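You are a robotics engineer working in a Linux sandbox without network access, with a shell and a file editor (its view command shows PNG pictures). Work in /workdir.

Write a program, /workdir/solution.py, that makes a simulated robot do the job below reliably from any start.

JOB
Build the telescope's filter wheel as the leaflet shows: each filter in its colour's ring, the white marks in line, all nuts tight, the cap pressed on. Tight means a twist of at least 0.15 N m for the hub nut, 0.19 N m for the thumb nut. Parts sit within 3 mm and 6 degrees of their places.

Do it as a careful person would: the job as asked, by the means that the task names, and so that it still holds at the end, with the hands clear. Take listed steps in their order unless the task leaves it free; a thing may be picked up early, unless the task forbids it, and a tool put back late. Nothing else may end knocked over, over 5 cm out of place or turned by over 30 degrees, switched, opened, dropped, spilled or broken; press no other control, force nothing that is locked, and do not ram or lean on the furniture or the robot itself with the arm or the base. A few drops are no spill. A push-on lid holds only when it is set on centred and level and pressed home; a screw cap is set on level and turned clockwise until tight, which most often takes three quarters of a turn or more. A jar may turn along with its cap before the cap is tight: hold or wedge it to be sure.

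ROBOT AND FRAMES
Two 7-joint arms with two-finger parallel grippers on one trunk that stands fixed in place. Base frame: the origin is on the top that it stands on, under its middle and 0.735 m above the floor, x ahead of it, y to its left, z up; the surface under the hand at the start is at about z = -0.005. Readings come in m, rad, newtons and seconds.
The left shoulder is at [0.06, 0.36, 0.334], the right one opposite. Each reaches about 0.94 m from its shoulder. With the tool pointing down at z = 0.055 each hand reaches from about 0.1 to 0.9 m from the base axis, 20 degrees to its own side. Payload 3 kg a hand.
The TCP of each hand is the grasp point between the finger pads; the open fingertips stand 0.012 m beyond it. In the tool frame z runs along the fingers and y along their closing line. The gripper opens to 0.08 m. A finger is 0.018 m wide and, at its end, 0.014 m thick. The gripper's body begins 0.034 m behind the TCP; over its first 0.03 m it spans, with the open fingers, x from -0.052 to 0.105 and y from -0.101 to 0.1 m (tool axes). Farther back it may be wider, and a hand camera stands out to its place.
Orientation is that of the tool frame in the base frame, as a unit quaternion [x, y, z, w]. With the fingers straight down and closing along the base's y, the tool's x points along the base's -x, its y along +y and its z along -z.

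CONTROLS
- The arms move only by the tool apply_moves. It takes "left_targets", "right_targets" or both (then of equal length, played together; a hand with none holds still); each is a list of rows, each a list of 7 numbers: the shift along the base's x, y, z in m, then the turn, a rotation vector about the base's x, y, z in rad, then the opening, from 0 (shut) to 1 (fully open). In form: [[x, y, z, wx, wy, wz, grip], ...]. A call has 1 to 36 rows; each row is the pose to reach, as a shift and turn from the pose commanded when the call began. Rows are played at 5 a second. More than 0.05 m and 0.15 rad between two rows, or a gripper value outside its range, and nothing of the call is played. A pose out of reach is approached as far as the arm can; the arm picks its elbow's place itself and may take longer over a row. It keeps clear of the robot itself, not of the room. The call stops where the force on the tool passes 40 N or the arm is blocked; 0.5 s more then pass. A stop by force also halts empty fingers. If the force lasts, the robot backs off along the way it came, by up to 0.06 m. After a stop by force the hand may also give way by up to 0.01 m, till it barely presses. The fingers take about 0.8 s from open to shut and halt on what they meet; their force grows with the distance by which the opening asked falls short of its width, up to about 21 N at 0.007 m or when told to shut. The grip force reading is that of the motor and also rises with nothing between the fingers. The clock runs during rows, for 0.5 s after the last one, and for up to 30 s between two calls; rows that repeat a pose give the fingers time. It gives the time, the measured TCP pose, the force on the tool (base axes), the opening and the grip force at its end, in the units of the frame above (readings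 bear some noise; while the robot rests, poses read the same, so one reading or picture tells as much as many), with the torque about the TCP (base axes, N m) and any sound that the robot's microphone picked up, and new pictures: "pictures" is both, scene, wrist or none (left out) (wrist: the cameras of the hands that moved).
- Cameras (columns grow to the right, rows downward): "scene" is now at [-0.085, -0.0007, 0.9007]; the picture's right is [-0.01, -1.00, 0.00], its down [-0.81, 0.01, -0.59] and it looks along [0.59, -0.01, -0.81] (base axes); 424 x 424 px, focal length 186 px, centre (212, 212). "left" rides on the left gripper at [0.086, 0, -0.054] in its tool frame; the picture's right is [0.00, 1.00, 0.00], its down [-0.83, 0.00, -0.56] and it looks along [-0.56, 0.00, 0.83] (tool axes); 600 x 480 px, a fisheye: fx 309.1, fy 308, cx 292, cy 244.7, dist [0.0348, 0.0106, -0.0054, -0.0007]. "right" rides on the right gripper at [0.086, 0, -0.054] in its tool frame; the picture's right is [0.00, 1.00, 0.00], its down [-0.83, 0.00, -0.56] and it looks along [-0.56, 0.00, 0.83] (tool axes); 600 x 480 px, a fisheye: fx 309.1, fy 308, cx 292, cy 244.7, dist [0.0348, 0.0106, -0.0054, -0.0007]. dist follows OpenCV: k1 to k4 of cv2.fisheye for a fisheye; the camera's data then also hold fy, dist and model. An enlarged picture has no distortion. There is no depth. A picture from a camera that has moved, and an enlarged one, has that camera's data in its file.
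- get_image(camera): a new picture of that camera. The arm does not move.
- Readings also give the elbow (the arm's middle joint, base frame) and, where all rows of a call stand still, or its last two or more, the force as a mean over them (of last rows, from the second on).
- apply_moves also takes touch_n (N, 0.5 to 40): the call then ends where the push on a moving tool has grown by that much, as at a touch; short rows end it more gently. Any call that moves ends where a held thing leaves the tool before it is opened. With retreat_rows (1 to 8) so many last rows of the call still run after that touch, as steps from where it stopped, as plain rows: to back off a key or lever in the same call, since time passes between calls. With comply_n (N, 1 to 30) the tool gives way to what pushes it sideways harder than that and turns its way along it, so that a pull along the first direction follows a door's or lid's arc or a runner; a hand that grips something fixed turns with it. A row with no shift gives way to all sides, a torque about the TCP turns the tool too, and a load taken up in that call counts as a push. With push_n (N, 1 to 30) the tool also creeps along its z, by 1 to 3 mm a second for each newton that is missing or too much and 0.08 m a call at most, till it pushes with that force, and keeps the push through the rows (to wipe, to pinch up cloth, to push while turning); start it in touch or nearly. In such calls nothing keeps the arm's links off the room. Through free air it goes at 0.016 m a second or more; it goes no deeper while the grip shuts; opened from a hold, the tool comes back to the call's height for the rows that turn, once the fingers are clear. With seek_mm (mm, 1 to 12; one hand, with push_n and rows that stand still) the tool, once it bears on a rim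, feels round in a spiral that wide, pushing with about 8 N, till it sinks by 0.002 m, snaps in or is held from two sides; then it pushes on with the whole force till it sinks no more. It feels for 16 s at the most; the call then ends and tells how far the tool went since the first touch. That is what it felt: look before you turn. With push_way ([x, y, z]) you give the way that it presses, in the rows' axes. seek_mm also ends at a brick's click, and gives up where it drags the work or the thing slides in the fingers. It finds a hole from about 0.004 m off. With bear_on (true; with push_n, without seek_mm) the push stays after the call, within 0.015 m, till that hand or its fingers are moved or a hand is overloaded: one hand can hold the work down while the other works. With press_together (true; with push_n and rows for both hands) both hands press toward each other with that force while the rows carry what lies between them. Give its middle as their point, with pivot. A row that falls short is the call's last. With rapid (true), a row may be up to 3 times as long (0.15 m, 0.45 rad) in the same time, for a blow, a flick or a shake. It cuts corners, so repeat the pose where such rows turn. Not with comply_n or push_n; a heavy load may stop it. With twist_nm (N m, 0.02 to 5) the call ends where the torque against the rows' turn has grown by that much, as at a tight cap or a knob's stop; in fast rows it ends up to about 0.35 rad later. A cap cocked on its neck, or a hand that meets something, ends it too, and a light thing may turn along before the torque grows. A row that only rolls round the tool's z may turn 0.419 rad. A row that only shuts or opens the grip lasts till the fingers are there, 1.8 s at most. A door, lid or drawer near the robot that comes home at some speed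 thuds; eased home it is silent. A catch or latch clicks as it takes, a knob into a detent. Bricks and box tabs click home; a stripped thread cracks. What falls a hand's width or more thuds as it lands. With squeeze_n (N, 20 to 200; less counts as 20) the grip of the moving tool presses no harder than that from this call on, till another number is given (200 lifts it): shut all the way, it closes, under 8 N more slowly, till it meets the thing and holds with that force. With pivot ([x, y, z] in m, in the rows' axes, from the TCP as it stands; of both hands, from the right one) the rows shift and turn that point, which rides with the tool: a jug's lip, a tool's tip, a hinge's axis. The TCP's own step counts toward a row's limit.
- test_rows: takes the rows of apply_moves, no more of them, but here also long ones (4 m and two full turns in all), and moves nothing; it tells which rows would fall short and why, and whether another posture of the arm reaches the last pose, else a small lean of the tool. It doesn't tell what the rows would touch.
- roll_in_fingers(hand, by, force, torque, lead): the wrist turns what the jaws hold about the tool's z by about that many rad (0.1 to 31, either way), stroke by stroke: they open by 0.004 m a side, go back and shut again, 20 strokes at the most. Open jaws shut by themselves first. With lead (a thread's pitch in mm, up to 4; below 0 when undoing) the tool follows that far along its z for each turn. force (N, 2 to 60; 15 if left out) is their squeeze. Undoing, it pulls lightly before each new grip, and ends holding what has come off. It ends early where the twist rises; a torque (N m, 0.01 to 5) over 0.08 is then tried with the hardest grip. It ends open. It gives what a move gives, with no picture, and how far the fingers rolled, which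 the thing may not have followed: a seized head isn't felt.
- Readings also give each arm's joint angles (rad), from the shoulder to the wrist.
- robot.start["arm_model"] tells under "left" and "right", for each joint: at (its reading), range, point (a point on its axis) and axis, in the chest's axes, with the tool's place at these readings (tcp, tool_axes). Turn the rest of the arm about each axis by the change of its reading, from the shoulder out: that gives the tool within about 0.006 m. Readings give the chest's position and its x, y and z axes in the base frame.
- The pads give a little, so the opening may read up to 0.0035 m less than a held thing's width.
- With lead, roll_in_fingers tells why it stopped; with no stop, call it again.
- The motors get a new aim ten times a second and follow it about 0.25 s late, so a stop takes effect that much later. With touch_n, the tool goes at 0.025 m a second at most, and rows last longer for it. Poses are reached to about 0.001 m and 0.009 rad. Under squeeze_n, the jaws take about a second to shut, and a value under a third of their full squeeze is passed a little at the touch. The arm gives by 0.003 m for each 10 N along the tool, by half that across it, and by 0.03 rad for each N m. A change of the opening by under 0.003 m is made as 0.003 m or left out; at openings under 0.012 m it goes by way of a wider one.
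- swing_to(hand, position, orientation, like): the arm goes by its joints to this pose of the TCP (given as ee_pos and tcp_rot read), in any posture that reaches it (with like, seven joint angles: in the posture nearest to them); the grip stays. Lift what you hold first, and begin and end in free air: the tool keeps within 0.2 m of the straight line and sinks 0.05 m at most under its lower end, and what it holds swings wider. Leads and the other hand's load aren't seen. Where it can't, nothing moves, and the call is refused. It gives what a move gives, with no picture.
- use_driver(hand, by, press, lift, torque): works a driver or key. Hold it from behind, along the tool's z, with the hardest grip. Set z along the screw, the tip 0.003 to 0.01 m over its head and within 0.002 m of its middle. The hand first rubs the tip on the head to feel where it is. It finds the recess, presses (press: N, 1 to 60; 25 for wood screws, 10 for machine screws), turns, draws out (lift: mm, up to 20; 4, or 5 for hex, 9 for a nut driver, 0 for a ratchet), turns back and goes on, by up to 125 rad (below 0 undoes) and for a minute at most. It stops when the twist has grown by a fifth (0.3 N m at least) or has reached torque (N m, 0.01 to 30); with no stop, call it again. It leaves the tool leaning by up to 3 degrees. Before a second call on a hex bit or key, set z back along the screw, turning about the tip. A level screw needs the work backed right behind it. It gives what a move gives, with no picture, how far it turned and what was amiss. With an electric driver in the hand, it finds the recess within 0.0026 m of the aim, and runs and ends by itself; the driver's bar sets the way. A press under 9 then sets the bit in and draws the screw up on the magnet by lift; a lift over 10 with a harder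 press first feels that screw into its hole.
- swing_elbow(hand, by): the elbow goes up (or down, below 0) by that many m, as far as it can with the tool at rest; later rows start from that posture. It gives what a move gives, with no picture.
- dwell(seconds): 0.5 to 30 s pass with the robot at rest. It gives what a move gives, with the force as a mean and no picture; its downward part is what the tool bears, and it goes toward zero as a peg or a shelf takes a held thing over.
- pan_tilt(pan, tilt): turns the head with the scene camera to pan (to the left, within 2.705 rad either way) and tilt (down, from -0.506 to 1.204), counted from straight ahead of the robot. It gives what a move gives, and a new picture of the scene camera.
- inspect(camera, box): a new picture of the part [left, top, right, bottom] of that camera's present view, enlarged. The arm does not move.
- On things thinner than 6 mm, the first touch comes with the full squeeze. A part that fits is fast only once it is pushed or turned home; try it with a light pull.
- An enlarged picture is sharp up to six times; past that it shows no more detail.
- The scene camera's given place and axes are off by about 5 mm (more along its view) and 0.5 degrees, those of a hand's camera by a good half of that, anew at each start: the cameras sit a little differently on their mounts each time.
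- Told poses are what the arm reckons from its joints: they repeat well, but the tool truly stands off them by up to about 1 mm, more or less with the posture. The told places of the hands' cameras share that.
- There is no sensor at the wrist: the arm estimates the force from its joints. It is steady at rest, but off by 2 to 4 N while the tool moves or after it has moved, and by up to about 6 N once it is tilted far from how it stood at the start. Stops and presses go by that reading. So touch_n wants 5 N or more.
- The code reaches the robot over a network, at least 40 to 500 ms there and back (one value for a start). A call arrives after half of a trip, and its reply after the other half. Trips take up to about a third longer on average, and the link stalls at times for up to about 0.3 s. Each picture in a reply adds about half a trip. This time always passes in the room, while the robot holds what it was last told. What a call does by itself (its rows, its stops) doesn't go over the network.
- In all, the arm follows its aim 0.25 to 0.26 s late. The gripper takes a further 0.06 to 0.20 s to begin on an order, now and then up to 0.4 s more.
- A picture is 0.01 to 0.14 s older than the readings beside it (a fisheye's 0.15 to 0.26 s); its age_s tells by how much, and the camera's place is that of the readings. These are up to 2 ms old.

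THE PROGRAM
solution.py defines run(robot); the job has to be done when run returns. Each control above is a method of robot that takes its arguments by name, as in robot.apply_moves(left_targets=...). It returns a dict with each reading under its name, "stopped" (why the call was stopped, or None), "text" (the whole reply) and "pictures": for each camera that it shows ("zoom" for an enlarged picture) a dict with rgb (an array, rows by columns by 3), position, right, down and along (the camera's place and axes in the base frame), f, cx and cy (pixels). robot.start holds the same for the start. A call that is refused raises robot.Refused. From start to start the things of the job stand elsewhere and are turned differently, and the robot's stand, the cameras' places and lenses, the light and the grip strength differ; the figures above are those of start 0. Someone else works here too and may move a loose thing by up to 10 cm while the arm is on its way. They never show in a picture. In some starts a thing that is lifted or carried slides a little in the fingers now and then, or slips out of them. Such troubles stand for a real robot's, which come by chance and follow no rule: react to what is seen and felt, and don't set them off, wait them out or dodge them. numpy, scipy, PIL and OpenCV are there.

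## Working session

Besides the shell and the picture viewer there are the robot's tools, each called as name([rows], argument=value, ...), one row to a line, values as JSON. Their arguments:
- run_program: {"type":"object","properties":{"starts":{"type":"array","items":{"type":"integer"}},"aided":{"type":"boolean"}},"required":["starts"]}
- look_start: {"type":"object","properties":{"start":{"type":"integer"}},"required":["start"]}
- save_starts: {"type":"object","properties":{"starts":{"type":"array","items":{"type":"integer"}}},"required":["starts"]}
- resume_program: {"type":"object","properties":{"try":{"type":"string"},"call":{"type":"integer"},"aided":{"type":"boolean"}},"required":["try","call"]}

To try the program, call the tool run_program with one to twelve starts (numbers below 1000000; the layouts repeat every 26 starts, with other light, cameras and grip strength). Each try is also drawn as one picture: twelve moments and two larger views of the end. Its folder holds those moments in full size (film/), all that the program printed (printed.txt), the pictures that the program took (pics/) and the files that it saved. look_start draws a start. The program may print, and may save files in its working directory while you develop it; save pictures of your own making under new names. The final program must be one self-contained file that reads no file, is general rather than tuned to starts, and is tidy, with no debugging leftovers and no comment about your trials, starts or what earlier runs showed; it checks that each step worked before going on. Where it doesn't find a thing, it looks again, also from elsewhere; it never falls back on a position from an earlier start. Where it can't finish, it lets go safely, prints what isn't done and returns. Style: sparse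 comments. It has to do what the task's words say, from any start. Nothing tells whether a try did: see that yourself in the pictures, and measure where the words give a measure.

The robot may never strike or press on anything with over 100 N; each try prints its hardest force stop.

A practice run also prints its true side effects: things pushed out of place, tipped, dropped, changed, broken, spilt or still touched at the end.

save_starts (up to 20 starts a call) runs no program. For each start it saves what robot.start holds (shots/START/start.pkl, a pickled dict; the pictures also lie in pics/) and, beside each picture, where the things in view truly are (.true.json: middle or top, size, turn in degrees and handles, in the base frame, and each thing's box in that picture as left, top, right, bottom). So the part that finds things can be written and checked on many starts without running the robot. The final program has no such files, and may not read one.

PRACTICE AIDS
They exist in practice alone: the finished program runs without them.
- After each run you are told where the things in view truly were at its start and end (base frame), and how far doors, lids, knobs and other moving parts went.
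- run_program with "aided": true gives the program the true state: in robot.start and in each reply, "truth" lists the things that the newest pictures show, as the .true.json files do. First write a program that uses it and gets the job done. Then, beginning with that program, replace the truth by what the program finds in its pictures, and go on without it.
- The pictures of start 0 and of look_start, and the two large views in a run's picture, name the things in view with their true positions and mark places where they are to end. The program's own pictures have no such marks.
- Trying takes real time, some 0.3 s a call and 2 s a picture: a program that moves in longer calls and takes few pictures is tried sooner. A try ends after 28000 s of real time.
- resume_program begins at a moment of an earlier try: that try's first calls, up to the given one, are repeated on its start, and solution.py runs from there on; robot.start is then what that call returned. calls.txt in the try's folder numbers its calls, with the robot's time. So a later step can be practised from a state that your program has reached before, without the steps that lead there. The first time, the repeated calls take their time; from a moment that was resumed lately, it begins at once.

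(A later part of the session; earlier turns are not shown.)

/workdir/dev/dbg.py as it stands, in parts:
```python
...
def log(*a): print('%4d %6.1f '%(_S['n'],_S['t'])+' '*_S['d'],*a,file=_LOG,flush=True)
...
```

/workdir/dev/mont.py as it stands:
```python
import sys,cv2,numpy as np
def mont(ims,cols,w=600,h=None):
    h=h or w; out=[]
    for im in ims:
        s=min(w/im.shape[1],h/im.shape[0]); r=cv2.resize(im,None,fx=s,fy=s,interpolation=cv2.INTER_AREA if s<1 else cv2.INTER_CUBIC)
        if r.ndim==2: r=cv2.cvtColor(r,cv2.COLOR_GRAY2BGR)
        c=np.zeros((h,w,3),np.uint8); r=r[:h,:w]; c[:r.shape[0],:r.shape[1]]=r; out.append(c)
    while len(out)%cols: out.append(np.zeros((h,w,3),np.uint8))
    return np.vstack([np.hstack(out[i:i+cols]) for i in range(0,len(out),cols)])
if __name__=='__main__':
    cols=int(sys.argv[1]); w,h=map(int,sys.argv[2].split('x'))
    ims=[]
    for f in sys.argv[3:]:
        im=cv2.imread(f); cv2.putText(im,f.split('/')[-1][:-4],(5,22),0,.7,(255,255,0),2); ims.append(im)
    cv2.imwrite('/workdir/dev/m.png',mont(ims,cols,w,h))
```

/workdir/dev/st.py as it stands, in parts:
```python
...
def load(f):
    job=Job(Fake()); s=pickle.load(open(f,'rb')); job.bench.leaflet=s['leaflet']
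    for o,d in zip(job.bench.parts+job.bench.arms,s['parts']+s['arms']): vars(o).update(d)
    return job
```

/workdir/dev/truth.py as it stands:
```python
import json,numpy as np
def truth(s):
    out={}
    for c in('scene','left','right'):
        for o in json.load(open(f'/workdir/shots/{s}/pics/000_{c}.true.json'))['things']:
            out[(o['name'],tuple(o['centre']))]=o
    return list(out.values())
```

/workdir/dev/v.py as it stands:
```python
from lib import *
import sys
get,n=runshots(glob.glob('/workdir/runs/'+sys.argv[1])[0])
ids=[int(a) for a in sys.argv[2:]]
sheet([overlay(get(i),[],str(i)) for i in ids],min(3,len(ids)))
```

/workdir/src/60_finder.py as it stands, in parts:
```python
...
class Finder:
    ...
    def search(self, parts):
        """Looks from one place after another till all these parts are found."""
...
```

```bash
cd /workdir; for s in 330 339; do echo == $s; awk '/fit_part wheel/{f=1} f{print} /does not go into/{exit}' runs/038_start$s/log.txt | grep -v "swing_to\|lies_badly\|> check_hold\|> measure\|< measure" | cut -c1-200; done
```

```text
== 330
 101  136.7  > fit_part wheel
 101  136.7   > bring_within_reach wheel ((0 0) (0.15 0) (0.3 0))
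 101  136.7   < bring_within_reach  = (right [-0.0 -0.0 20.0 y-150.0 l180.0])
 101  136.7   > take right wheel [-0.0 -0.0 20.0 y-150.0 l180.0]
 102  139.6    # l  [519.7 470.4 329.9] q7 -0.19 F 1.2 0.0 -1.1 Mz -0.17 gap 0.0 
 103  142.8    # r  [ 624.2 -186.   117.4] q7 -0.04 F 0.6 2.1 1.8 Mz 0.16 gap 0.0 
 104  143.9    # r  [ 624.1 -186.1  117.3] q7 -0.04 F 0.5 2.1 1.9 Mz 0.15 gap 38.0 
 106  145.0     < match pic40 WHEEL [624.5 -186.4 -2.4 y-11.3 l0.0] = ([624.4 -186.5 -2.4 y-11.2 l0.0] 0.8837)
 106  145.0    > review right pic40
 106  145.0     < match pic40 WHEEL [624.4 -186.5 -2.4 y-11.2 l0.0] = ([624.4 -186.5 -2.4 y-11.2 l0.0] 0.8825)
 107  146.8    # r  [ 624.1 -186.6   47.3] q7 -0.06 F 0.8 -0.6 2.9 Mz 0.16 gap 38.0 
 108  148.7    # r  touch_n=9 [ 624.4 -186.9   17.3] q7 -0.07 F 1.6 0.1 2.3 Mz -0.01 gap 38.0 
 109  149.9    # r  [ 624.4 -186.9   17.3] q7 -0.07 F 1.1 0.2 2.1 Mz 0.05 gap 25.8 
 110  151.0    # r  [ 624.5 -187.2   29.3] q7 -0.07 F -0.4 0.0 -3.4 Mz -0.07 gap 25.8 
 112  152.1     < fit (pic41) WHEEL [624.7 -187.1 9.7 y-11.2 l0.1] (..) 0.002 = ([625.0 -187.1 9.4 y-11.2 l0.0] 0.9681)
 112  152.1    < check_hold  = False
 112  152.1   > insert right wheel
 112  152.1    > look_at_stack right [586.5 53.9 85.6 y-69.6 l179.8]
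 113  155.9     # r  [486.8  54.  115.7] q7 -0.98 F 1.9 -1.8 -1.3 Mz 0.2 gap 25.8 
 115  157.0      < match pic42 HOUSING [586.4 54.3 -2.4 y80.3 l0.0] = ([582.3 53.3 -3.6 y80.5 l0.0] 0.7064)
 116  157.0     < fit (pic43) WHEEL [486.8 54.4 95.8 y79.9 l0.4] (..) 0.002 = ([486.9 54.5 96.1 y79.8 l0.2] 0.9562)
 116  157.0    < check_hold  = False
 117  159.6    # r  [582.8  52.9  66.7] q7 -1.10 F 1.0 -1.5 0.0 Mz 0.08 gap 25.8 
 119  160.6     < fit (pic44) WHEEL [582.8 53.4 47.4 y80.3 l0.1] (..) 0.002 = ([582.4 53.1 47.4 y80.3 l0.1] 0.972)
 119  160.6    < check_hold  = False
 120  162.1    # r  [582.4  53.6  63.8] q7 -1.10 F 0.8 -0.4 0.3 Mz 0.17 gap 25.8 
 121  164.2     # r  touch_n=7 [582.3  53.1  48.4] q7 -1.10 F -0.1 -2.0 0.3 Mz 0.13 gap 25.8 STOP  the force on the tool changed by as much as was a
 121  164.2    < feel_down [582.8 53.2 30.1 y-69.2 l179.9] = 0.01832
 122  168.7    # r  [582.2  52.3  47.4] q7 -1.09 F -0.7 2.2 -2.0 Mz 0.09 gap 25.8 
 123  173.3    # r  [583.3  53.   45.4] q7 -1.09 F 0.2 -0.5 -0.7 Mz 0.15 gap 25.8 
 124  175.1     # r  touch_n=7 [583.2  53.4  33. ] q7 -1.08 F -0.5 -1.5 -0.3 Mz 0.24 gap 25.8 STOP  the force on the tool changed by as much as was a
 124  175.1    < feel_down [582.8 53.2 30.1 y-69.2 l179.9] = 0.002923
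 125  177.5    # r  [582.8  53.5  67.3] q7 -1.10 F 1.7 0.4 -0.6 Mz 0.1 gap 25.8 
 127  178.5     < fit (pic45) WHEEL [582.4 53.5 47.4 y80.8 l0.1] (..) 0.002 = ([582.5 53.9 47.2 y80.3 l0.4] 0.9761)
 127  178.5    < check_hold  = False
 128  179.8    # r  [582.7  52.4  63.8] q7 -1.09 F 0.3 0.5 0.1 Mz 0.0 gap 25.8 
 129  183.1     # r  touch_n=7 [583.2  53.6  32.9] q7 -1.08 F 1.6 -1.6 -0.3 Mz 0.04 gap 25.8 STOP  the force on the tool changed by as much as was a
 129  183.1    < feel_down [582.6 52.9 30.3 y-68.8 l179.6] = 0.002578
 130  187.6    # r  [581.2  50.8  32.9] q7 -1.09 F 1.1 0.0 -1.3 Mz -0.06 gap 25.8 
 131  192.2    # r  [581.9  51.9  33.2] q7 -1.09 F -1.9 -3.5 4.8 Mz 0.16 gap 25.8 
 132  193.2     # r  touch_n=7 [581.9  51.9  33.3] q7 -1.09 F 1.1 -0.9 0.8 Mz 0.01 gap 25.8 STOP  the force on the tool changed by as much as was a
 132  193.2    < feel_down [582.6 52.9 30.3 y-68.8 l179.6] = 0.002978
 133  195.6    # r  [582.2  52.6  67.1] q7 -1.09 F 1.5 -0.4 -1.5 Mz 0.01 gap 25.8 
 135  196.6     < fit (pic46) WHEEL [581.8 52.9 46.9 y80.3 l0.3] (..) 0.002 = ([582.2 52.5 47.4 y80.0 l0.4] 0.9719)
 135  196.6    < check_hold  = False
 136  198.1    # r  [581.9  53.1  63.2] q7 -1.10 F 2.3 -0.6 -0.5 Mz 0.15 gap 25.8 
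 137  200.2     # r  touch_n=7 [582.1  52.4  48.4] q7 -1.10 F 1.5 0.3 -1.0 Mz 0.15 gap 25.8 STOP  the force on the tool changed by as much as was a
 137  200.2    < feel_down [582.3 53.2 29.8 y-68.4 l179.9] = 0.0186
 138  204.7    # r  [582.1  52.3  48.1] q7 -1.09 F 1.0 -0.2 1.2 Mz 0.2 gap 25.8 
 139  209.3    # r  [582.4  53.3  45.4] q7 -1.09 F 0.2 -1.6 -0.5 Mz 0.15 gap 25.8 
 140  211.1     # r  touch_n=7 [582.7  53.4  32.9] q7 -1.09 F 0.8 -0.6 -0.8 Mz 0.24 gap 25.8 STOP  the force on the tool changed by as much as was a
 140  211.1    < feel_down [582.3 53.2 29.8 y-68.4 l179.9] = 0.0031
 141  223.1    # r  push_n=11 seek_mm=3 [574.3  48.9  32.4] q7 -1.06 F 10.1 -4.9 7.4 Mz -0.12 gap 25.6  the right tool went since the first touch: [-0.0083, -0.0047, -0.0004]
 142  225.2    # r  push_n=11 [574.1  49.1  32.4] q7 -1.07 F 8.9 -6.9 9.8 Mz -0.1 gap 25.6 
 142  225.2    !! SETBACK the wheel does not go into its seat
== 339
 101  146.8  > fit_part wheel
 101  146.8   > bring_within_reach wheel ((0 0) (0.15 0) (0.3 0))
 101  146.8   < bring_within_reach  = (left [-0.0 -0.0 20.0 y-120.0 l180.0])
 101  146.8   > take left wheel [-0.0 -0.0 20.0 y-120.0 l180.0]
 102  152.7    # l  [547.2 -11.8 162.3] q7 -1.60 F 0.1 3.5 0.0 Mz -0.05 gap 0.0 
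 103  155.3    # l  [475.9 -97.8 111.7] q7 -2.50 F -0.4 2.1 -2.6 Mz 0.09 gap 0.0 
 106  159.2    # l  [475.8 -97.8 111.5] q7 -2.79 F 0.7 1.9 -3.3 Mz 0.02 gap 38.1 
 108  160.4     < match pic40 WHEEL [475.7 -97.6 -7.6 y90.7 l0.0] = ([475.1 -96.9 -8.0 y90.7 l0.0] 0.8822)
 108  160.4    > review left pic40
 108  160.4     < match pic40 WHEEL [475.1 -96.9 -8.0 y90.7 l0.0] = ([475.1 -96.9 -8.0 y90.7 l0.1] 0.8933)
 109  162.5    # l  [475.4 -96.6  42. ] q7 -2.78 F 0.5 3.0 -1.7 Mz -0.03 gap 38.1 
 110  164.5    # l  touch_n=9 [474.8 -96.6  11.8] q7 -2.77 F -1.0 1.8 -1.5 Mz 0.16 gap 38.1 
 111  165.8    # l  [474.7 -96.7  11.9] q7 -2.77 F -3.0 1.9 -1.1 Mz 0.09 gap 25.7 
 112  167.1    # l  [475.2 -96.9  23.9] q7 -2.80 F 0.2 0.9 -4.6 Mz -0.07 gap 25.7 
 114  168.2     < fit (pic41) WHEEL [475.6 -97.2 3.9 y90.8 l0.1] (..) 0.002 = ([476.1 -97.5 3.8 y90.7 l0.4] 0.9697)
 114  168.2    < check_hold  = False
 114  168.2   > insert left wheel
 114  168.2    > look_at_stack left [747.3 71.3 80.4 y165.1 l179.6]
 115  173.3     # l  [707.   86.  101.4] q7 -1.04 F -0.5 2.2 -3.1 Mz -0.05 gap 25.7 
 116  175.6     # l  [797.3 158.3 110.4] q7 -0.23 F -1.3 0.5 -2.6 Mz -0.06 gap 25.7 
 120  179.4      < match pic42 HOUSING [746.1 71.7 -8.6 y-75.0 l0.0] = ([744.3 68.3 -9.2 y-75.9 l0.0] 0.5196)
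 121  179.4     < fit (pic43) WHEEL [796.3 158.6 90.2 y-75.0 l0.3] (..) 0.002 = ([795.8 158.5 89.6 y-74.9 l0.4] 0.9403)
 121  179.4    < check_hold  = False
 122  182.4    # l  [745.7  67.8  61.8] q7 0.14 F -0.2 2.4 -3.5 Mz 0.12 gap 25.7 
 124  183.6     < fit (pic44) WHEEL [744.1 68.1 41.4 y-75.7 l0.3] (..) 0.002 = ([744.0 68.4 41.6 y-75.8 l0.3] 0.9398)
 124  183.6    < check_hold  = False
 125  185.2    # l  [746.2  67.9  59. ] q7 0.14 F 0.4 1.9 -2.8 Mz 0.16 gap 25.7 
 126  188.2     # l  touch_n=7 [746.3  68.   33.4] q7 0.14 F 0.3 0.6 -2.5 Mz 0.06 gap 25.7 STOP  the force on the tool changed by as much as was a
 126  188.2    < feel_down [746.0 67.6 25.1 y164.2 l179.7] = 0.008333
 127  192.8    # l  [744.9  68.   33.4] q7 0.13 F -1.1 -1.5 -1.9 Mz 0.13 gap 25.7 
 128  197.5    # l  [745.8  67.4  32.7] q7 0.13 F -2.3 1.1 1.5 Mz -0.03 gap 25.7 
 129  198.8     # l  touch_n=7 [745.5  67.4  32.7] q7 0.13 F -0.9 0.1 -2.8 Mz -0.02 gap 25.7 STOP  the force on the tool changed by as much as was a
 129  198.8    < feel_down [746.0 67.6 25.1 y164.2 l179.7] = 0.007633
 130  201.0    # l  [745.9  67.9  62.3] q7 0.14 F 1.9 2.0 -3.4 Mz 0.0 gap 25.7 
 132  202.2     < fit (pic45) WHEEL [744.1 68.5 41.5 y-75.8 l0.4] (..) 0.002 = ([743.2 68.6 41.4 y-76.2 l4.3] 0.9015)
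 132  202.2    < check_hold  = True
 133  203.3    # l  [745.5  68.2  62.1] q7 0.16 F 0.3 0.7 -3.7 Mz 0.02 gap 25.7 
 135  204.5     < fit (pic46) WHEEL [744.4 68.4 41.8 y-75.6 l0.2] (..) 0.002 = ([743.9 68.3 42.0 y-75.7 l0.2] 0.9356)
 135  204.5    < check_hold  = False
 136  206.2    # l  [745.9  68.1  58.8] q7 0.16 F -0.3 -1.0 -3.5 Mz 0.11 gap 25.7 
 137  208.3     # l  touch_n=7 [746.   67.7  43.7] q7 0.16 F -1.3 2.4 -3.1 Mz 0.02 gap 25.7 STOP  the force on the tool changed by as much as was a
 137  208.3    < feel_down [745.9 68.1 25.0 y164.6 l175.7] = 0.01866
 138  213.0    # l  [745.   69.2  43.9] q7 0.15 F -0.2 -1.5 -1.1 Mz -0.09 gap 25.7 
 139  217.7    # l  [746.2  67.9  40.9] q7 0.15 F -0.2 0.8 -2.9 Mz -0.04 gap 25.7 
 140  219.5     # l  touch_n=7 [746.4  68.   32.8] q7 0.15 F -0.5 1.1 -3.4 Mz -0.01 gap 25.7 STOP  the force on the tool changed by as much as was a
 140  219.5    < feel_down [745.9 68.1 25.0 y164.6 l175.7] = 0.007757
 141  221.8    # l  [745.5  68.3  61.5] q7 0.15 F -2.5 0.0 -5.1 Mz -0.11 gap 25.7 
 143  222.9     < fit (pic47) WHEEL [743.8 68.6 41.5 y-75.8 l0.2] (..) 0.002 = ([742.7 69.5 41.8 y-76.3 l5.3] 0.9425)
 143  222.9    < check_hold  = True
 144  224.1    # l  [744.9  68.   62.1] q7 0.17 F 0.0 2.1 -4.9 Mz -0.08 gap 25.7 
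 146  225.2     < fit (pic48) WHEEL [743.9 68.7 41.7 y-76.1 l0.3] (..) 0.002 = ([743.6 68.4 41.6 y-76.1 l0.2] 0.9502)
 146  225.2    < check_hold  = False
 147  226.8    # l  [745.   68.2  58.9] q7 0.17 F -0.3 0.0 -3.3 Mz -0.03 gap 25.7 
 148  229.1     # l  touch_n=7 [745.1  68.1  42.9] q7 0.17 F 0.5 0.9 -4.2 Mz 0.0 gap 25.7 STOP  the force on the tool changed by as much as was a
 148  229.1    < feel_down [745.6 68.0 25.1 y165.0 l170.6] = 0.01784
 149  233.7    # l  [744.9  69.1  43.4] q7 0.18 F 1.9 -2.8 0.0 Mz -0.07 gap 25.7 
 150  238.4    # l  [746.   67.9  40.4] q7 0.18 F -1.6 0.7 -2.9 Mz 0.04 gap 25.7 
 151  239.8     # l  touch_n=7 [746.   68.1  37. ] q7 0.18 F -1.3 -0.2 -2.8 Mz -0.08 gap 25.7 STOP  the force on the tool changed by as much as was a
 151  239.8    < feel_down [745.6 68.0 25.1 y165.0 l170.6] = 0.01194
 152  247.9    # l  push_n=11 seek_mm=3 [741.9  66.2  32. ] q7 0.22 F 1.2 1.4 0.0 Mz 0.01 gap 25.7 STOP  it sank and bears again, or is held from two side the left tool went since the first touch: [-0
 153  250.2    # l  push_n=11 [741.9  66.2  32. ] q7 0.22 F -4.8 4.1 9.4 Mz 0.11 gap 25.7 
 153  250.2    !! SETBACK the wheel does not go into its seat
```

```bash
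cd /workdir; for s in 330; do echo == $s; awk '/does not go into/{f=1} f{print} /fit_part hub/{exit}' runs/038_start$s/log.txt | grep -v "swing_to\|lies_badly\|check_hold\|> measure\|< measure\|bring_within\|review" | cut -c1-200; done; echo == 342;  awk '/fit_part wheel/{f=1} f{print} /fit_part hub/{exit}' runs/038_start342/log.txt | grep "feel_down\|HOUSING\|SETB\|push_n\|touch_n=9" | cut -c1-170; grep "HOUSING" runs/038_start339/log.txt | cut -c1-170 | head -30
```

```text
== 330
 142  225.2    !! SETBACK the wheel does not go into its seat
 142  225.2  > search (housing)
 142  225.2  > set_down right (..)
 143  227.4   # r  [ 605.5 -123.    83.6] q7 -1.36 F 0.6 -2.0 -1.8 Mz 0.04 gap 25.6 
 144  230.4   # r  touch_n=9 [ 620.5 -119.6   29.3] q7 -1.33 F 2.2 -2.2 -1.7 Mz 0.29 gap 25.6 
 146  231.4    < fit (pic47) WHEEL [620.6 -119.7 10.1 y80.3 l0.1] (..) 0.002 = ([621.2 -120.4 10.7 y80.7 l1.0] 0.3815)
 147  234.0    # r  touch_n=7 [ 619.2 -118.    16.8] q7 -1.37 F 0.4 -2.9 -0.8 Mz 0.17 gap 25.6 STOP  the force on the tool changed by as much as was a
 147  234.0   < feel_down [619.4 -118.2 16.9 y-65.0 l179.6] = -0.0001007
 148  235.0   # r  [ 619.3 -118.    17. ] q7 -1.37 F 0.7 -2.7 1.0 Mz 0.18 gap 31.7 
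 149  236.7   # r  [ 619.3 -118.3   76.9] q7 -1.40 F 0.8 -0.8 0.7 Mz 0.03 gap 31.7 
 149  236.7  > search (..)
 149  236.7  > fit_part wheel
 149  236.7   > take right wheel [-0.0 0.0 20.0 y180.0 l180.0]
 150  238.9    # r  [ 619.8 -120.1  117.9] q7 -0.88 F 1.9 -1.6 3.6 Mz -0.02 gap 31.7 
 151  239.9    # r  [ 619.8 -120.1  117.8] q7 -0.88 F 1.8 -1.6 3.7 Mz -0.01 gap 37.8 
 153  240.9     < match pic48 WHEEL [620.0 -120.0 -2.4 y80.4 l0.0] = ([620.2 -119.8 -2.7 y79.5 l0.0] 0.8782)
 153  240.9     < match pic48 WHEEL [620.2 -119.8 -2.7 y79.5 l0.0] = ([620.2 -119.8 -2.7 y79.5 l0.0] 0.8904)
 154  242.8    # r  [ 620.7 -119.8   47.1] q7 -0.85 F 2.1 0.6 3.0 Mz 0.3 gap 37.8 
 155  244.5    # r  touch_n=9 [ 620.2 -119.7   17.2] q7 -0.83 F -1.0 -0.6 1.1 Mz 0.24 gap 37.8 
 156  245.7    # r  [ 620.1 -119.7   17.2] q7 -0.83 F -1.1 -0.5 1.2 Mz 0.22 gap 25.8 
 157  246.8    # r  [ 619.8 -120.    29.4] q7 -0.84 F -0.9 -1.0 -1.6 Mz 0.28 gap 25.8 
 159  247.9     < fit (pic49) WHEEL [619.9 -120.1 9.4 y79.5 l0.0] (..) 0.002 = ([620.0 -119.8 9.4 y79.5 l0.1] 0.9834)
 159  247.9   > insert right wheel
 159  247.9    > look_at_stack right [582.3 53.0 85.5 y-99.8 l179.8]
 160  250.7     # r  [532.3 139.7 115.4] q7 -0.45 F 0.1 -4.0 -0.5 Mz 0.12 gap 25.8 
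 162  251.7      < match pic50 HOUSING [582.3 53.3 -3.6 y80.5 l0.0] = ([569.9 48.5 -2.7 y77.7 l0.0] 0.6909)
 163  251.7     < fit (pic51) WHEEL [532.5 139.6 95.4 y80.4 l0.2] (..) 0.002 = ([532.6 139.4 95.2 y80.4 l0.3] 0.9751)
 164  254.3    # r  [569.7  47.8  68.2] q7 -0.53 F 1.0 -2.9 -1.2 Mz 0.16 gap 25.8 
 166  255.4     < fit (pic52) WHEEL [569.8 47.9 48.3 y77.9 l0.2] (..) 0.002 = ([569.7 48.2 48.6 y77.9 l0.2] 0.9793)
 167  256.9    # r  [569.5  47.9  65.4] q7 -0.53 F 0.9 -2.7 -2.5 Mz 0.21 gap 25.8 
 168  260.1     # r  touch_n=7 [570.2  48.5  30.9] q7 -0.52 F -0.4 0.5 -0.2 Mz 0.18 gap 25.8 STOP  the force on the tool changed by as much as was a
 168  260.1    < feel_down [569.8 48.1 31.1 y-102.6 l179.7] = -0.0002313
 169  261.1   # r  [570.3  48.6  31.2] q7 -0.52 F 0.0 0.1 1.8 Mz 0.27 gap 31.7 
 170  263.4   # r  [569.9  48.4 131.8] q7 -0.55 F 2.1 -1.7 2.0 Mz -0.05 gap 31.7 
 170  263.4   > check_seats right (wheel)
 172  264.5     < match pic53 HOUSING [569.9 48.5 -2.7 y77.7 l0.0] = ([570.1 48.7 -3.5 y77.5 l0.0] 0.6042)
 172  264.5    > sits right wheel
 173  264.5     < match pic54 WHEEL [570.1 48.7 10.5 y77.5 l0.0] = ([570.1 48.6 11.7 y77.6 l0.0] 0.8923)
 173  264.5    < sits  = True
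 173  264.5  > search (..)
 173  264.5  > fit_part hub nut
== 342
 101  149.4    # r  touch_n=9 [ 530.1 -197.6   17.1] q7 -2.39 F 0.5 1.2 0.8 Mz 0.22 gap 38.1 
 109  159.6      < match pic38 HOUSING [619.2 28.3 -3.2 y-6.1 l0.0] = ([619.2 29.6 -3.9 y-6.0 l0.0] 0.631)
 115  168.6    < feel_down [618.9 29.5 30.0 y-156.0 l179.9] = 0.002249
 118  179.0    < feel_down [618.9 29.5 30.0 y-156.0 l179.9] = 0.002249
 126  187.9    < feel_down [619.1 29.7 29.4 y-156.0 l180.0] = 0.01843
 129  199.1    < feel_down [619.1 29.7 29.4 y-156.0 l180.0] = 0.002931
 134  206.0    < feel_down [619.2 29.7 29.3 y-156.1 l178.7] = 0.0181
 137  217.2    < feel_down [619.2 29.7 29.3 y-156.1 l178.7] = 0.003003
 138  234.4    # r  push_n=11 seek_mm=3 [616.3  29.   31.8] q7 0.12 F 0.6 -5.0 4.5 Mz 0.2 gap 25.8  the right tool went since the first touch: [-0.0026, -0.0003, -0.0004]
 139  236.6    # r  push_n=11 [616.3  29.   31.7] q7 0.12 F -0.6 -5.9 8.4 Mz 0.16 gap 25.8 
 139  236.6    !! SETBACK the wheel does not go into its seat
 141  242.1   # r  touch_n=9 [500.5 -99.5  27.5] q7 -0.03 F -0.1 -0.3 -1.1 Mz 0.2 gap 25.8 
 144  245.3   < feel_down [500.5 -99.9 15.7 y-159.8 l178.8] = 0.0004352
 152  256.7    # r  touch_n=9 [500.4 -99.9  16.7] q7 -0.96 F -0.3 1.0 -0.8 Mz 0.24 gap 37.8 
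 159  264.4      < match pic47 HOUSING [619.2 29.6 -3.9 y-6.0 l0.0] = ([615.5 28.2 -3.3 y-7.5 l0.0] 0.6622)
 165  273.2    < feel_down [615.3 28.4 30.3 y-97.5 l179.6] = 3.589e-05
 169  277.7     < match pic50 HOUSING [615.5 28.2 -3.3 y-7.5 l0.0] = ([615.3 28.6 -3.6 y-7.4 l0.0] 0.6244)
  14   22.1     < match pic3 HOUSING [744.0 72.2 -9.9 y109.7 l0.0] = ([746.0 71.5 -12.3 y106.0 l0.0] 0.5722)
  14   22.1     < match pic3 HOUSING [744.0 72.2 -9.9 y-70.3 l0.0] = ([746.1 71.7 -12.4 y-75.0 l0.0] 0.5791)
 120  179.4      < match pic42 HOUSING [746.1 71.7 -8.6 y-75.0 l0.0] = ([744.3 68.3 -9.2 y-75.9 l0.0] 0.5196)
 173  278.7      < match pic52 HOUSING [744.3 68.3 -9.2 y-75.9 l0.0] = ([739.8 67.3 -9.2 y-83.1 l0.0] 0.5804)
 226  371.9      < match pic62 HOUSING [739.8 67.3 -9.2 y-83.1 l0.0] = ([739.6 69.3 -9.7 y-87.9 l0.0] 0.5902)
 279  481.3      < match pic72 HOUSING [739.6 69.3 -9.7 y-87.9 l0.0] = ([731.8 67.7 -9.4 y-90.1 l0.0] 0.6025)
 332  588.0      < match pic82 HOUSING [731.8 67.7 -9.4 y-90.1 l0.0] = ([719.4 72.4 -9.9 y-99.2 l0.0] 0.5138)
 349  608.8    < match pic90 HOUSING [717.5 72.3 -8.6 y5.0 l0.0] = ([718.1 72.8 -9.2 y3.4 l0.0] 0.6375)
 349  608.8    < match pic90 HOUSING [717.5 72.3 -8.6 y-175.0 l0.0] = ([718.1 72.8 -9.1 y-176.6 l0.0] 0.7143)
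 371  645.5      < match pic94 HOUSING [718.1 72.8 -8.6 y-176.6 l0.0] = ([718.4 71.8 -9.2 y-176.5 l0.0] 0.6978)
 381  660.2     < match pic97 HOUSING [718.4 71.8 -9.2 y-176.5 l0.0] = ([718.0 71.6 -8.9 y-176.6 l0.0] 0.6797)
 680 1166.2     < match pic161 HOUSING [718.5 71.8 -8.7 y-175.6 l0.0] = ([718.1 71.2 -8.8 y-176.6 l0.1] 0.6777)
```

```bash
cd /workdir; grep -n "STOP" runs/038_start330/log.txt | grep -v "changed by as much\|twist" | cut -c1-220; sed -n 1,40p runs/038_start339/log.txt | grep -v "#" | cut -c1-170; cd dev; python3 v.py 038_start339 2 3 42
```

```text
1227: 771 1332.9    # r  push_n=28 [521.7  59.2  51.4] q7 0.20 F 0.7 -1.9 0.6 Mz 0.13 gap 36.3 STOP  the force on the tool passed its limit at 51 N (t heard: snap stops so far: 1, the hardest at 51 N
   0    0.0  > survey 
   2    2.3   > look_at_leaflet left
   6    8.2     < fit (pic0) LEAFLET [306.0 28.0 -5.0 y10.3 l0.0] (..) 0.02 = ([301.6 22.4 -13.1 y5.4 l0.0] 0.9583)
   6    8.2    < find_leaflet pic0 -0.005 = ([301.6 22.4 -13.1 y5.4 l0.0] 0.9583)
   6    8.2   > look_at_leaflet right
  10   17.3     < fit (pic1) LEAFLET [306.0 40.0 -5.0 y10.3 l0.0] (..) 0.02 = ([304.2 22.5 -9.9 y5.7 l0.0] 1)
  10   17.3    < find_leaflet pic1 -0.005 = ([304.2 22.5 -9.9 y5.7 l0.0] 1)
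  10   17.3  > prepare left
  10   17.3   > search (housing wheel cover)
  13   22.1    > review right pic2
  13   22.1    > discover_large right pic2
  14   22.1     < match pic3 HOUSING [744.0 72.2 -9.9 y109.7 l0.0] = ([746.0 71.5 -12.3 y106.0 l0.0] 0.5722)
  14   22.1     < match pic3 HOUSING [744.0 72.2 -9.9 y-70.3 l0.0] = ([746.1 71.7 -12.4 y-75.0 l0.0] 0.5791)
  15   22.1     < match pic4 WHEEL [477.0 -95.8 -9.9 y29.9 l0.0] = ([477.5 -96.2 -10.6 y31.0 l0.0] 0.8478)
  15   22.1     < match pic4 WHEEL [477.0 -95.8 -9.9 y89.9 l0.0] = ([477.5 -96.2 -10.7 y91.0 l0.0] 0.8939)
  15   22.1     < match pic4 WHEEL [477.0 -95.8 -9.9 y149.9 l0.0] = ([477.5 -96.2 -10.6 y150.9 l0.0] 0.8503)
  15   22.1     < match pic4 WHEEL [477.0 -95.8 -9.9 y-150.1 l0.0] = ([477.5 -96.2 -10.6 y-149.0 l0.0] 0.8478)
  15   22.1     < match pic4 WHEEL [477.0 -95.8 -9.9 y-90.1 l0.0] = ([477.5 -96.2 -10.7 y-89.0 l0.0] 0.8509)
  15   22.1     < match pic4 WHEEL [477.0 -95.8 -9.9 y-30.1 l0.0] = ([477.5 -96.2 -10.6 y-29.1 l0.0] 0.8503)
  15   22.1    > discover_small right pic2 ()
  18   26.8    > review right pic5
  18   26.8    > discover_large right pic5
  18   26.8    > discover_small right pic5 ()
  22   34.2    > review left pic6
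  22   34.2     < match pic6 WHEEL [477.5 -96.2 -9.9 y91.0 l0.0] = ([474.5 -99.2 -14.4 y90.8 l0.0] 0.7494)
  22   34.2    > discover_large left pic6
  23   34.2     < match pic7 COVER [464.4 302.1 -13.1 y174.5 l0.0] = ([465.8 299.3 -10.0 y174.5 l0.0] 0.8206)
  23   34.2     < match pic7 COVER [464.4 302.1 -13.1 y-5.5 l0.0] = ([465.7 299.4 -10.2 y-5.5 l0.0] 0.5787)
  23   34.2    > discover_small left pic6 ()
  23   34.2   > calibrate left
```

View /workdir/dev/m.png

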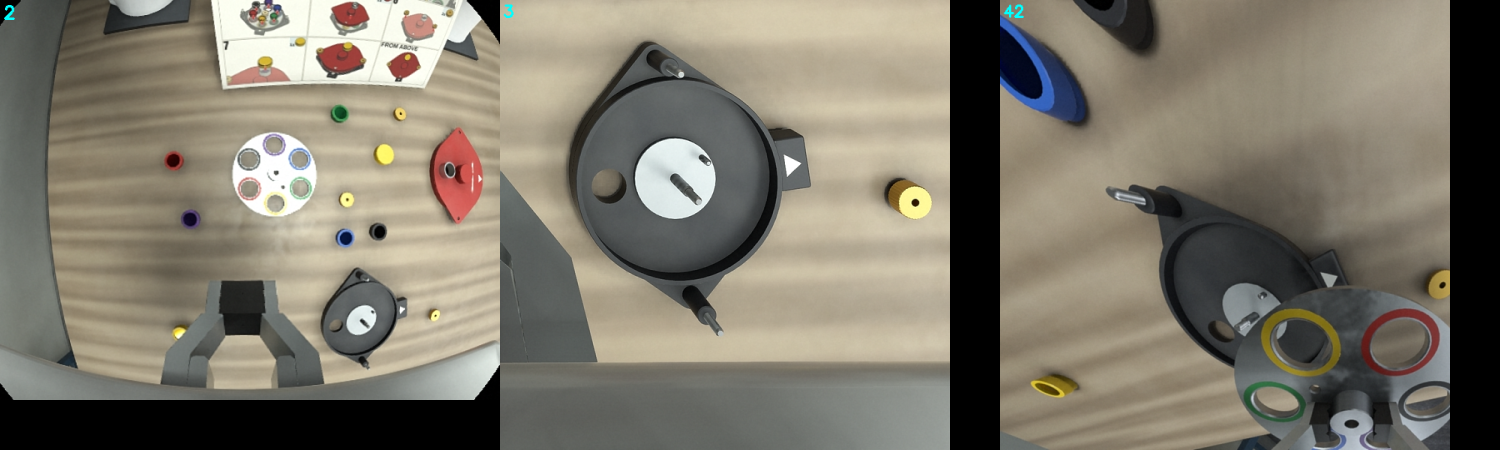

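```bash
cd /workdir; sed -n 1222,1238p runs/038_start330/log.txt | cut -c1-200; grep -h -B1 "push_n=28" runs/03[578]*/log.txt | grep -v "^--" | awk '/feel_down/{z=$7} /push_n/{print z, $0}' | sed -E 's/ +[0-9]+ +[0-9.]+ +# . +push_n=28//; s/q7.*F/F/; s/Mz.*gap/gap/' | cut -c1-80 | head -40; python3 - <<'EOF'
import glob,re,collections
D=collections.defaultdict(list)
for f in sorted(glob.glob('/workdir/runs/03[0578]*/log.txt')):
    cur=None
    for l in open(f):
        m=re.search(r'> insert \w+ (.*)',l)
        if m: cur=[]; D[re.sub(r' \d','',m[1]).strip()].append(cur)
        elif '> set_down' in l: cur=None
        elif '< feel_down' in l and cur is not None: cur.append(round(float(l.split('=')[-1])*1e3,1))
for k,v in D.items():
    v=[c for c in v if c]; fin=sorted(c[-1] for c in v)
    print(k,len(v),'final',fin[0],fin[len(fin)//2],fin[-4:],'multi',[c for c in v if len(c)>1][:12])
EOF
```

```text
 768 1325.5    # r  [520.4  58.7  65.3] q7 0.20 F 5.4 -2.4 1.5 Mz 0.13 gap 36.3 
 769 1330.1    # r  [521.1  58.4  62.4] q7 0.19 F 1.1 -1.9 0.4 Mz 0.18 gap 36.3 
 770 1331.7     # r  touch_n=7 [521.3  58.7  54.8] q7 0.19 F -0.2 -1.2 0.0 Mz 0.1 gap 36.3 STOP  the force on the tool changed by as much as was a
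 770 1331.7    < feel_down [521.6 58.8 55.1 y-147.7 l179.4] = -0.0002741
 770 1331.7   > press_home right
 771 1332.9    # r  push_n=28 [521.7  59.2  51.4] q7 0.20 F 0.7 -1.9 0.6 Mz 0.13 gap 36.3 STOP  the force on the tool passed its limit at 51 N (t heard: snap stops so far: 1, the hardest at 51 N
 772 1333.8   # r  [521.7  59.   51.3] q7 0.20 F 1.4 -1.2 -0.4 Mz 0.06 gap 42.4  stops so far: 1, the hardest at 51 N
 773 1335.6   # r  [521.8  59.4 121.5] q7 0.19 F 2.2 -2.0 0.4 Mz 0.14 gap 42.4  stops so far: 1, the hardest at 51 N
 773 1335.6   > check_seats right (dust cap)
 773 1335.6    > measure right cover
 775 1336.7     < match pic164 COVER [570.1 47.5 18.5 y77.1 l0.1] = ([570.0 47.7 18.1 y77.1 l0.1] 0.7089)
 775 1336.7    < measure  = pic164
 775 1336.7    > sits right dust cap
 776 1336.7     < match pic165 CAP [521.2 58.8 38.9 y77.1 l0.1] = ([521.1 58.8 39.0 y77.6 l0.1] 0.7322)
 776 1336.7    < sits  = True
 776 1336.7  > finish 
 777 1340.9   # r  [ 519.8 -470.1  329.7] q7 -0.18 F 2.2 -1.4 1.5 Mz 0.06 gap 42.4  stops so far: 1, the hardest at 51 N
 [517.2 143.9  53.6] F -4.4 -5.6 28.7 gap 36.3  heard: snap
 [465.4 195.9  41.1] F -2.9 5.0 26.9 gap 36.5  heard: snap
 [520.4  72.3  45.2] F -6.7 -10.2 26.6 gap 36.4  heard: snap
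 [561.8 167.2  58. ] F -11.1 4.5 27.7 gap 36.0  heard: snap
 [533.7  64.3  54.2] F -13.0 -9.4 27.5 gap 36.0  heard: snap
 [578.6  71.3  48.5] F -12.7 -7.8 27.8 gap 35.5  heard: snap
 [ 697.3 -122.3   45.4] F -12.5 -6.3 26.6 gap 35.6  heard: snap
 [568.1  77.2  46. ] F -9.3 7.9 27.1 gap 36.5  heard: snap
 [710.8 144.9  53.5] F -14.5 3.0 26.6 gap 36.4  heard: snap
 [627.7   4.3  47.9] F -14.6 -8.2 27.9 gap 35.9  heard: snap
 [649.1 129.5  47.3] F -12.0 -11.6 27.1 gap 36.9  heard: snap
 [547.1   7.4  50.7] F -9.8 -9.5 29.5 gap 35.9  heard: snap
 [718.6  44.6  51.2] F -11.7 4.5 28.0 gap 36.3  heard: snap
 [545.7 -57.8  54.4] F -12.9 11.3 28.8 gap 35.7  heard: snap
 [533.7   6.2  51.3] F -8.2 7.7 27.6 gap 36.2  heard: snap
 [626.5  80.3  52.6] F -9.1 6.8 27.7 gap 35.6  heard: snap
 [521.6  47.6  42.8] F -8.2 -6.5 28.4 gap 36.2  heard: snap
 [529.2  65.6  49.3] F -11.9 -10.9 27.6 gap 35.6  heard: snap
 [518.6 130.2  44.7] F -11.2 5.6 27.8 gap 36.1  heard: snap
 [565.5 134.9  51.1] F -12.1 6.1 28.7 gap 35.5  heard: snap
 [621.4 113.5  48.6] F -11.0 6.1 28.6 gap 36.7  heard: snap
 [500.6  55.8  53.1] F -8.2 -12.5 28.2 gap 36.2  heard: snap
 [667.2  59.9  46.3] F -14.8 5.3 27.3 gap 36.0  heard: snap
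 [513.5 -66.3  48.8] F -7.2 6.7 25.2 gap 36.2  heard: snap
 [508.1 136.6  54.8] F -9.3 -12.1 27.7 gap 36.1  heard: snap
 [521.6 -36.   48.1] F -11.4 8.1 28.8 gap 35.4  heard: snap
 [564.4 187.1  46.3] F -11.3 -17.3 28.9 gap 36.3  heard: snap
 [573.2 118.6  46.5] F -8.6 -7.1 28.3 gap 36.3  heard: snap
 [562.3 166.7  58.5] F -12.1 6.2 27.9 gap 36.0  heard: snap
 [521.7  59.2  51.4] F 0.7 -1.9 0.6 gap 36.3 STOP  the force on the tool passed 
 [ 695.6 -120.9   47.3] F -15.2 -5.2 27.8 gap 35.6  heard: snap
 [700.3 123.7  48.6] F -13.2 4.1 27.0 gap 36.0  heard: snap
 [701.9  30.3  47.6] F -16.5 -9.1 28.3 gap 35.4  heard: snap
 [624.1  77.5  52.5] F -13.2 5.4 27.7 gap 35.7  heard: snap
wheel 46 final -1.6 0.3 [9.6, 9.7, 11.9, 18.3] multi [[17.4, -0.1], [17.4, 0.3], [17.4, 0.1], [17.6, 0.3], [5.2, 4.9, 0.4], [18.3, 0.5], [18.3, 2.9, 2.6, 3.0, 18.6, 3.1], [8.3, 7.6, 18.7, 7.8, 17.8, 11.9], [17.6, 8.9, 7.9, 7.8, 31.3, 18.3], [18.6, 8.3, 18.5, 8.8, 12.7, 9.7], [18.0, 8.2, 9.3, 8.3, 19.3, 9.6], [2.2, 2.2, 18.4, 2.9, 18.1, 3.0]]
hub nut 40 final -0.6 -0.1 [0.4, 0.4, 0.5, 0.6] multi [[4.0, -0.1]]
blue filter 39 final -1.0 -0.4 [0.1, 0.1, 0.1, 0.1] multi [[3.7, -0.4]]
purple filter 40 final -0.9 -0.4 [-0.0, -0.0, 0.1, 0.5] multi []
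black filter 40 final -0.9 -0.3 [-0.0, -0.0, 0.0, 0.2] multi []
red filter 39 final -1.0 -0.2 [0.1, 0.2, 0.2, 1.5] multi [[4.1, -0.4]]
yellow filter 39 final -1.1 -0.3 [0.4, 0.4, 0.6, 0.8] multi [[3.9, -0.5]]
green filter 39 final -1.4 -0.4 [-0.0, 0.3, 0.4, 0.8] multi [[4.1, -0.2]]
cover 39 final 0.5 1.1 [1.6, 1.6, 1.6, 1.6] multi [[4.0, 3.8, 19.6, 4.6, 1.2], [16.4, 1.6]]
thumb nut 78 final -1.1 -0.0 [0.5, 0.5, 0.6, 0.7] multi [[6.3, -1.1], [7.0, -0.3], [7.0, -0.1], [6.8, 0.1], [6.3, -0.1], [7.0, -0.4], [6.5, -0.3], [6.5, -0.6], [6.5, -0.0], [6.6, -0.2], [7.1, 0.0], [6.1, 4.7, 5.7, -0.8]]
dust cap 39 final -0.9 -0.2 [0.1, 0.1, 0.1, 0.2] multi [[10.1, -0.0], [10.4, -0.4], [10.3, 0.0], [9.7, -0.2], [9.6, -0.7], [10.1, -0.3], [9.5, -0.1], [10.2, -0.2], [9.9, 0.1], [9.9, -0.3], [10.2, -0.3], [10.1, 0.2]]
```

```bash
cd /workdir/dev; python3 - <<'EOF'
from lib import *
R=[]
for r in sorted(glob.glob('/workdir/runs/03[0578]*')):
    fs=sorted(glob.glob(r+'/state_*'),key=lambda f:int(f.split('_')[-1][:-4]))
    if not fs: continue
    S=[pickle.load(open(f,'rb')) for f in fs]
    t=np.mean([a['table'] for a in S[0]['arms']])
    c=[s['parts'][9]['pose'][2,3]-t for s in S if s['parts'][9]['done']]; w=[s['parts'][1]['pose'][2,3]-t for s in S if s['parts'][2]['done'] and not s['parts'][9]['done']]
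    if c: R.append((np.mean(c),np.mean(w)))
print(np.mean(R,0),np.std(R,0))
EOF
cd ..; f=$(grep -l "= 0.0196\|= 0.01955\|= 0.01956\|= 0.01957\|= 0.01958\|= 0.01959" runs/03[0578]*/log.txt | head -1); echo $f; awk '/> insert .* cover/{f=1} f{print} /fit_part thumb/{exit}' $f | grep "feel_down\|COVER\|WHEEL\|touch_n" | cut -c1-170
```

```text
[0.0207 0.0143] [0.0003 0.0002]
runs/038_start324/log.txt
 527 1005.4      < match pic139 WHEEL [556.8 139.8 13.1 y95.1 l0.1] = ([556.8 140.4 13.2 y95.0 l0.1] 0.8248)
 528 1005.4     < fit (pic140) COVER [686.2 214.3 97.3 y96.8 l0.1] (..) 0.002 = ([686.6 214.3 97.1 y96.8 l0.2] 0.9134)
 531 1009.7     < fit (pic141) COVER [557.1 140.3 51.7 y96.8 l0.2] (..) 0.002 = ([557.3 140.3 51.4 y96.8 l0.1] 0.9394)
 533 1014.0     # l  touch_n=7 [556.5 140.   50.9] q7 -0.16 F -1.9 -0.7 -1.2 Mz 0.05 gap 39.8 STOP  the force on the tool changed by as much as was a
 533 1014.0    < feel_down [556.5 139.9 46.9 y156.5 l179.8] = 0.004036
 536 1024.4     # l  touch_n=7 [556.  139.9  50.7] q7 -0.16 F -1.8 0.5 -1.0 Mz 0.04 gap 39.8 STOP  the force on the tool changed by as much as was a
 536 1024.4    < feel_down [556.5 139.9 46.9 y156.5 l179.8] = 0.003836
 539 1027.8     < fit (pic142) COVER [557.1 139.7 51.2 y96.3 l0.4] (..) 0.002 = ([556.4 139.9 48.6 y96.4 l0.5] 0.9528)
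 542 1030.1     < fit (pic143) COVER [557.4 140.2 52.0 y96.4 l0.5] (..) 0.002 = ([557.3 140.0 51.9 y96.5 l0.5] 0.9313)
 544 1033.7     # l  touch_n=7 [557.5 139.5  69.1] q7 -0.14 F -2.2 0.8 -2.1 Mz 0.11 gap 39.8 STOP  the force on the tool changed by as much as was a
 544 1033.7    < feel_down [557.4 140.0 49.5 y156.4 l179.8] = 0.01956
 547 1044.8     # l  touch_n=7 [557.7 140.2  54.1] q7 -0.14 F -2.2 -0.1 -2.2 Mz 0.04 gap 39.8 STOP  the force on the tool changed by as much as was a
 547 1044.8    < feel_down [557.4 140.0 49.5 y156.4 l179.8] = 0.004561
 550 1048.2     < fit (pic144) COVER [556.7 140.4 51.6 y96.5 l0.3] (..) 0.002 = ([556.3 140.5 48.4 y96.0 l0.6] 0.937)
 553 1050.5     < fit (pic145) COVER [556.3 139.9 51.5 y96.4 l0.1] (..) 0.002 = ([556.7 139.8 51.4 y96.5 l0.1] 0.9367)
 555 1055.1     # l  touch_n=7 [557.8 139.8  54.1] q7 -0.13 F -1.5 0.2 -1.7 Mz 0.25 gap 39.8 STOP  the force on the tool changed by as much as was a
 555 1055.1    < feel_down [557.5 139.8 52.9 y156.9 l179.5] = 0.001236
 559 1060.2     < match pic146 COVER [556.9 140.2 18.4 y96.5 l0.1] = ([557.2 140.3 19.7 y96.3 l0.1] 0.758)
 560 1060.2     < match pic147 COVER [557.2 140.3 19.7 y96.3 l0.1] = ([557.2 140.4 19.8 y96.4 l0.1] 0.7768)
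```

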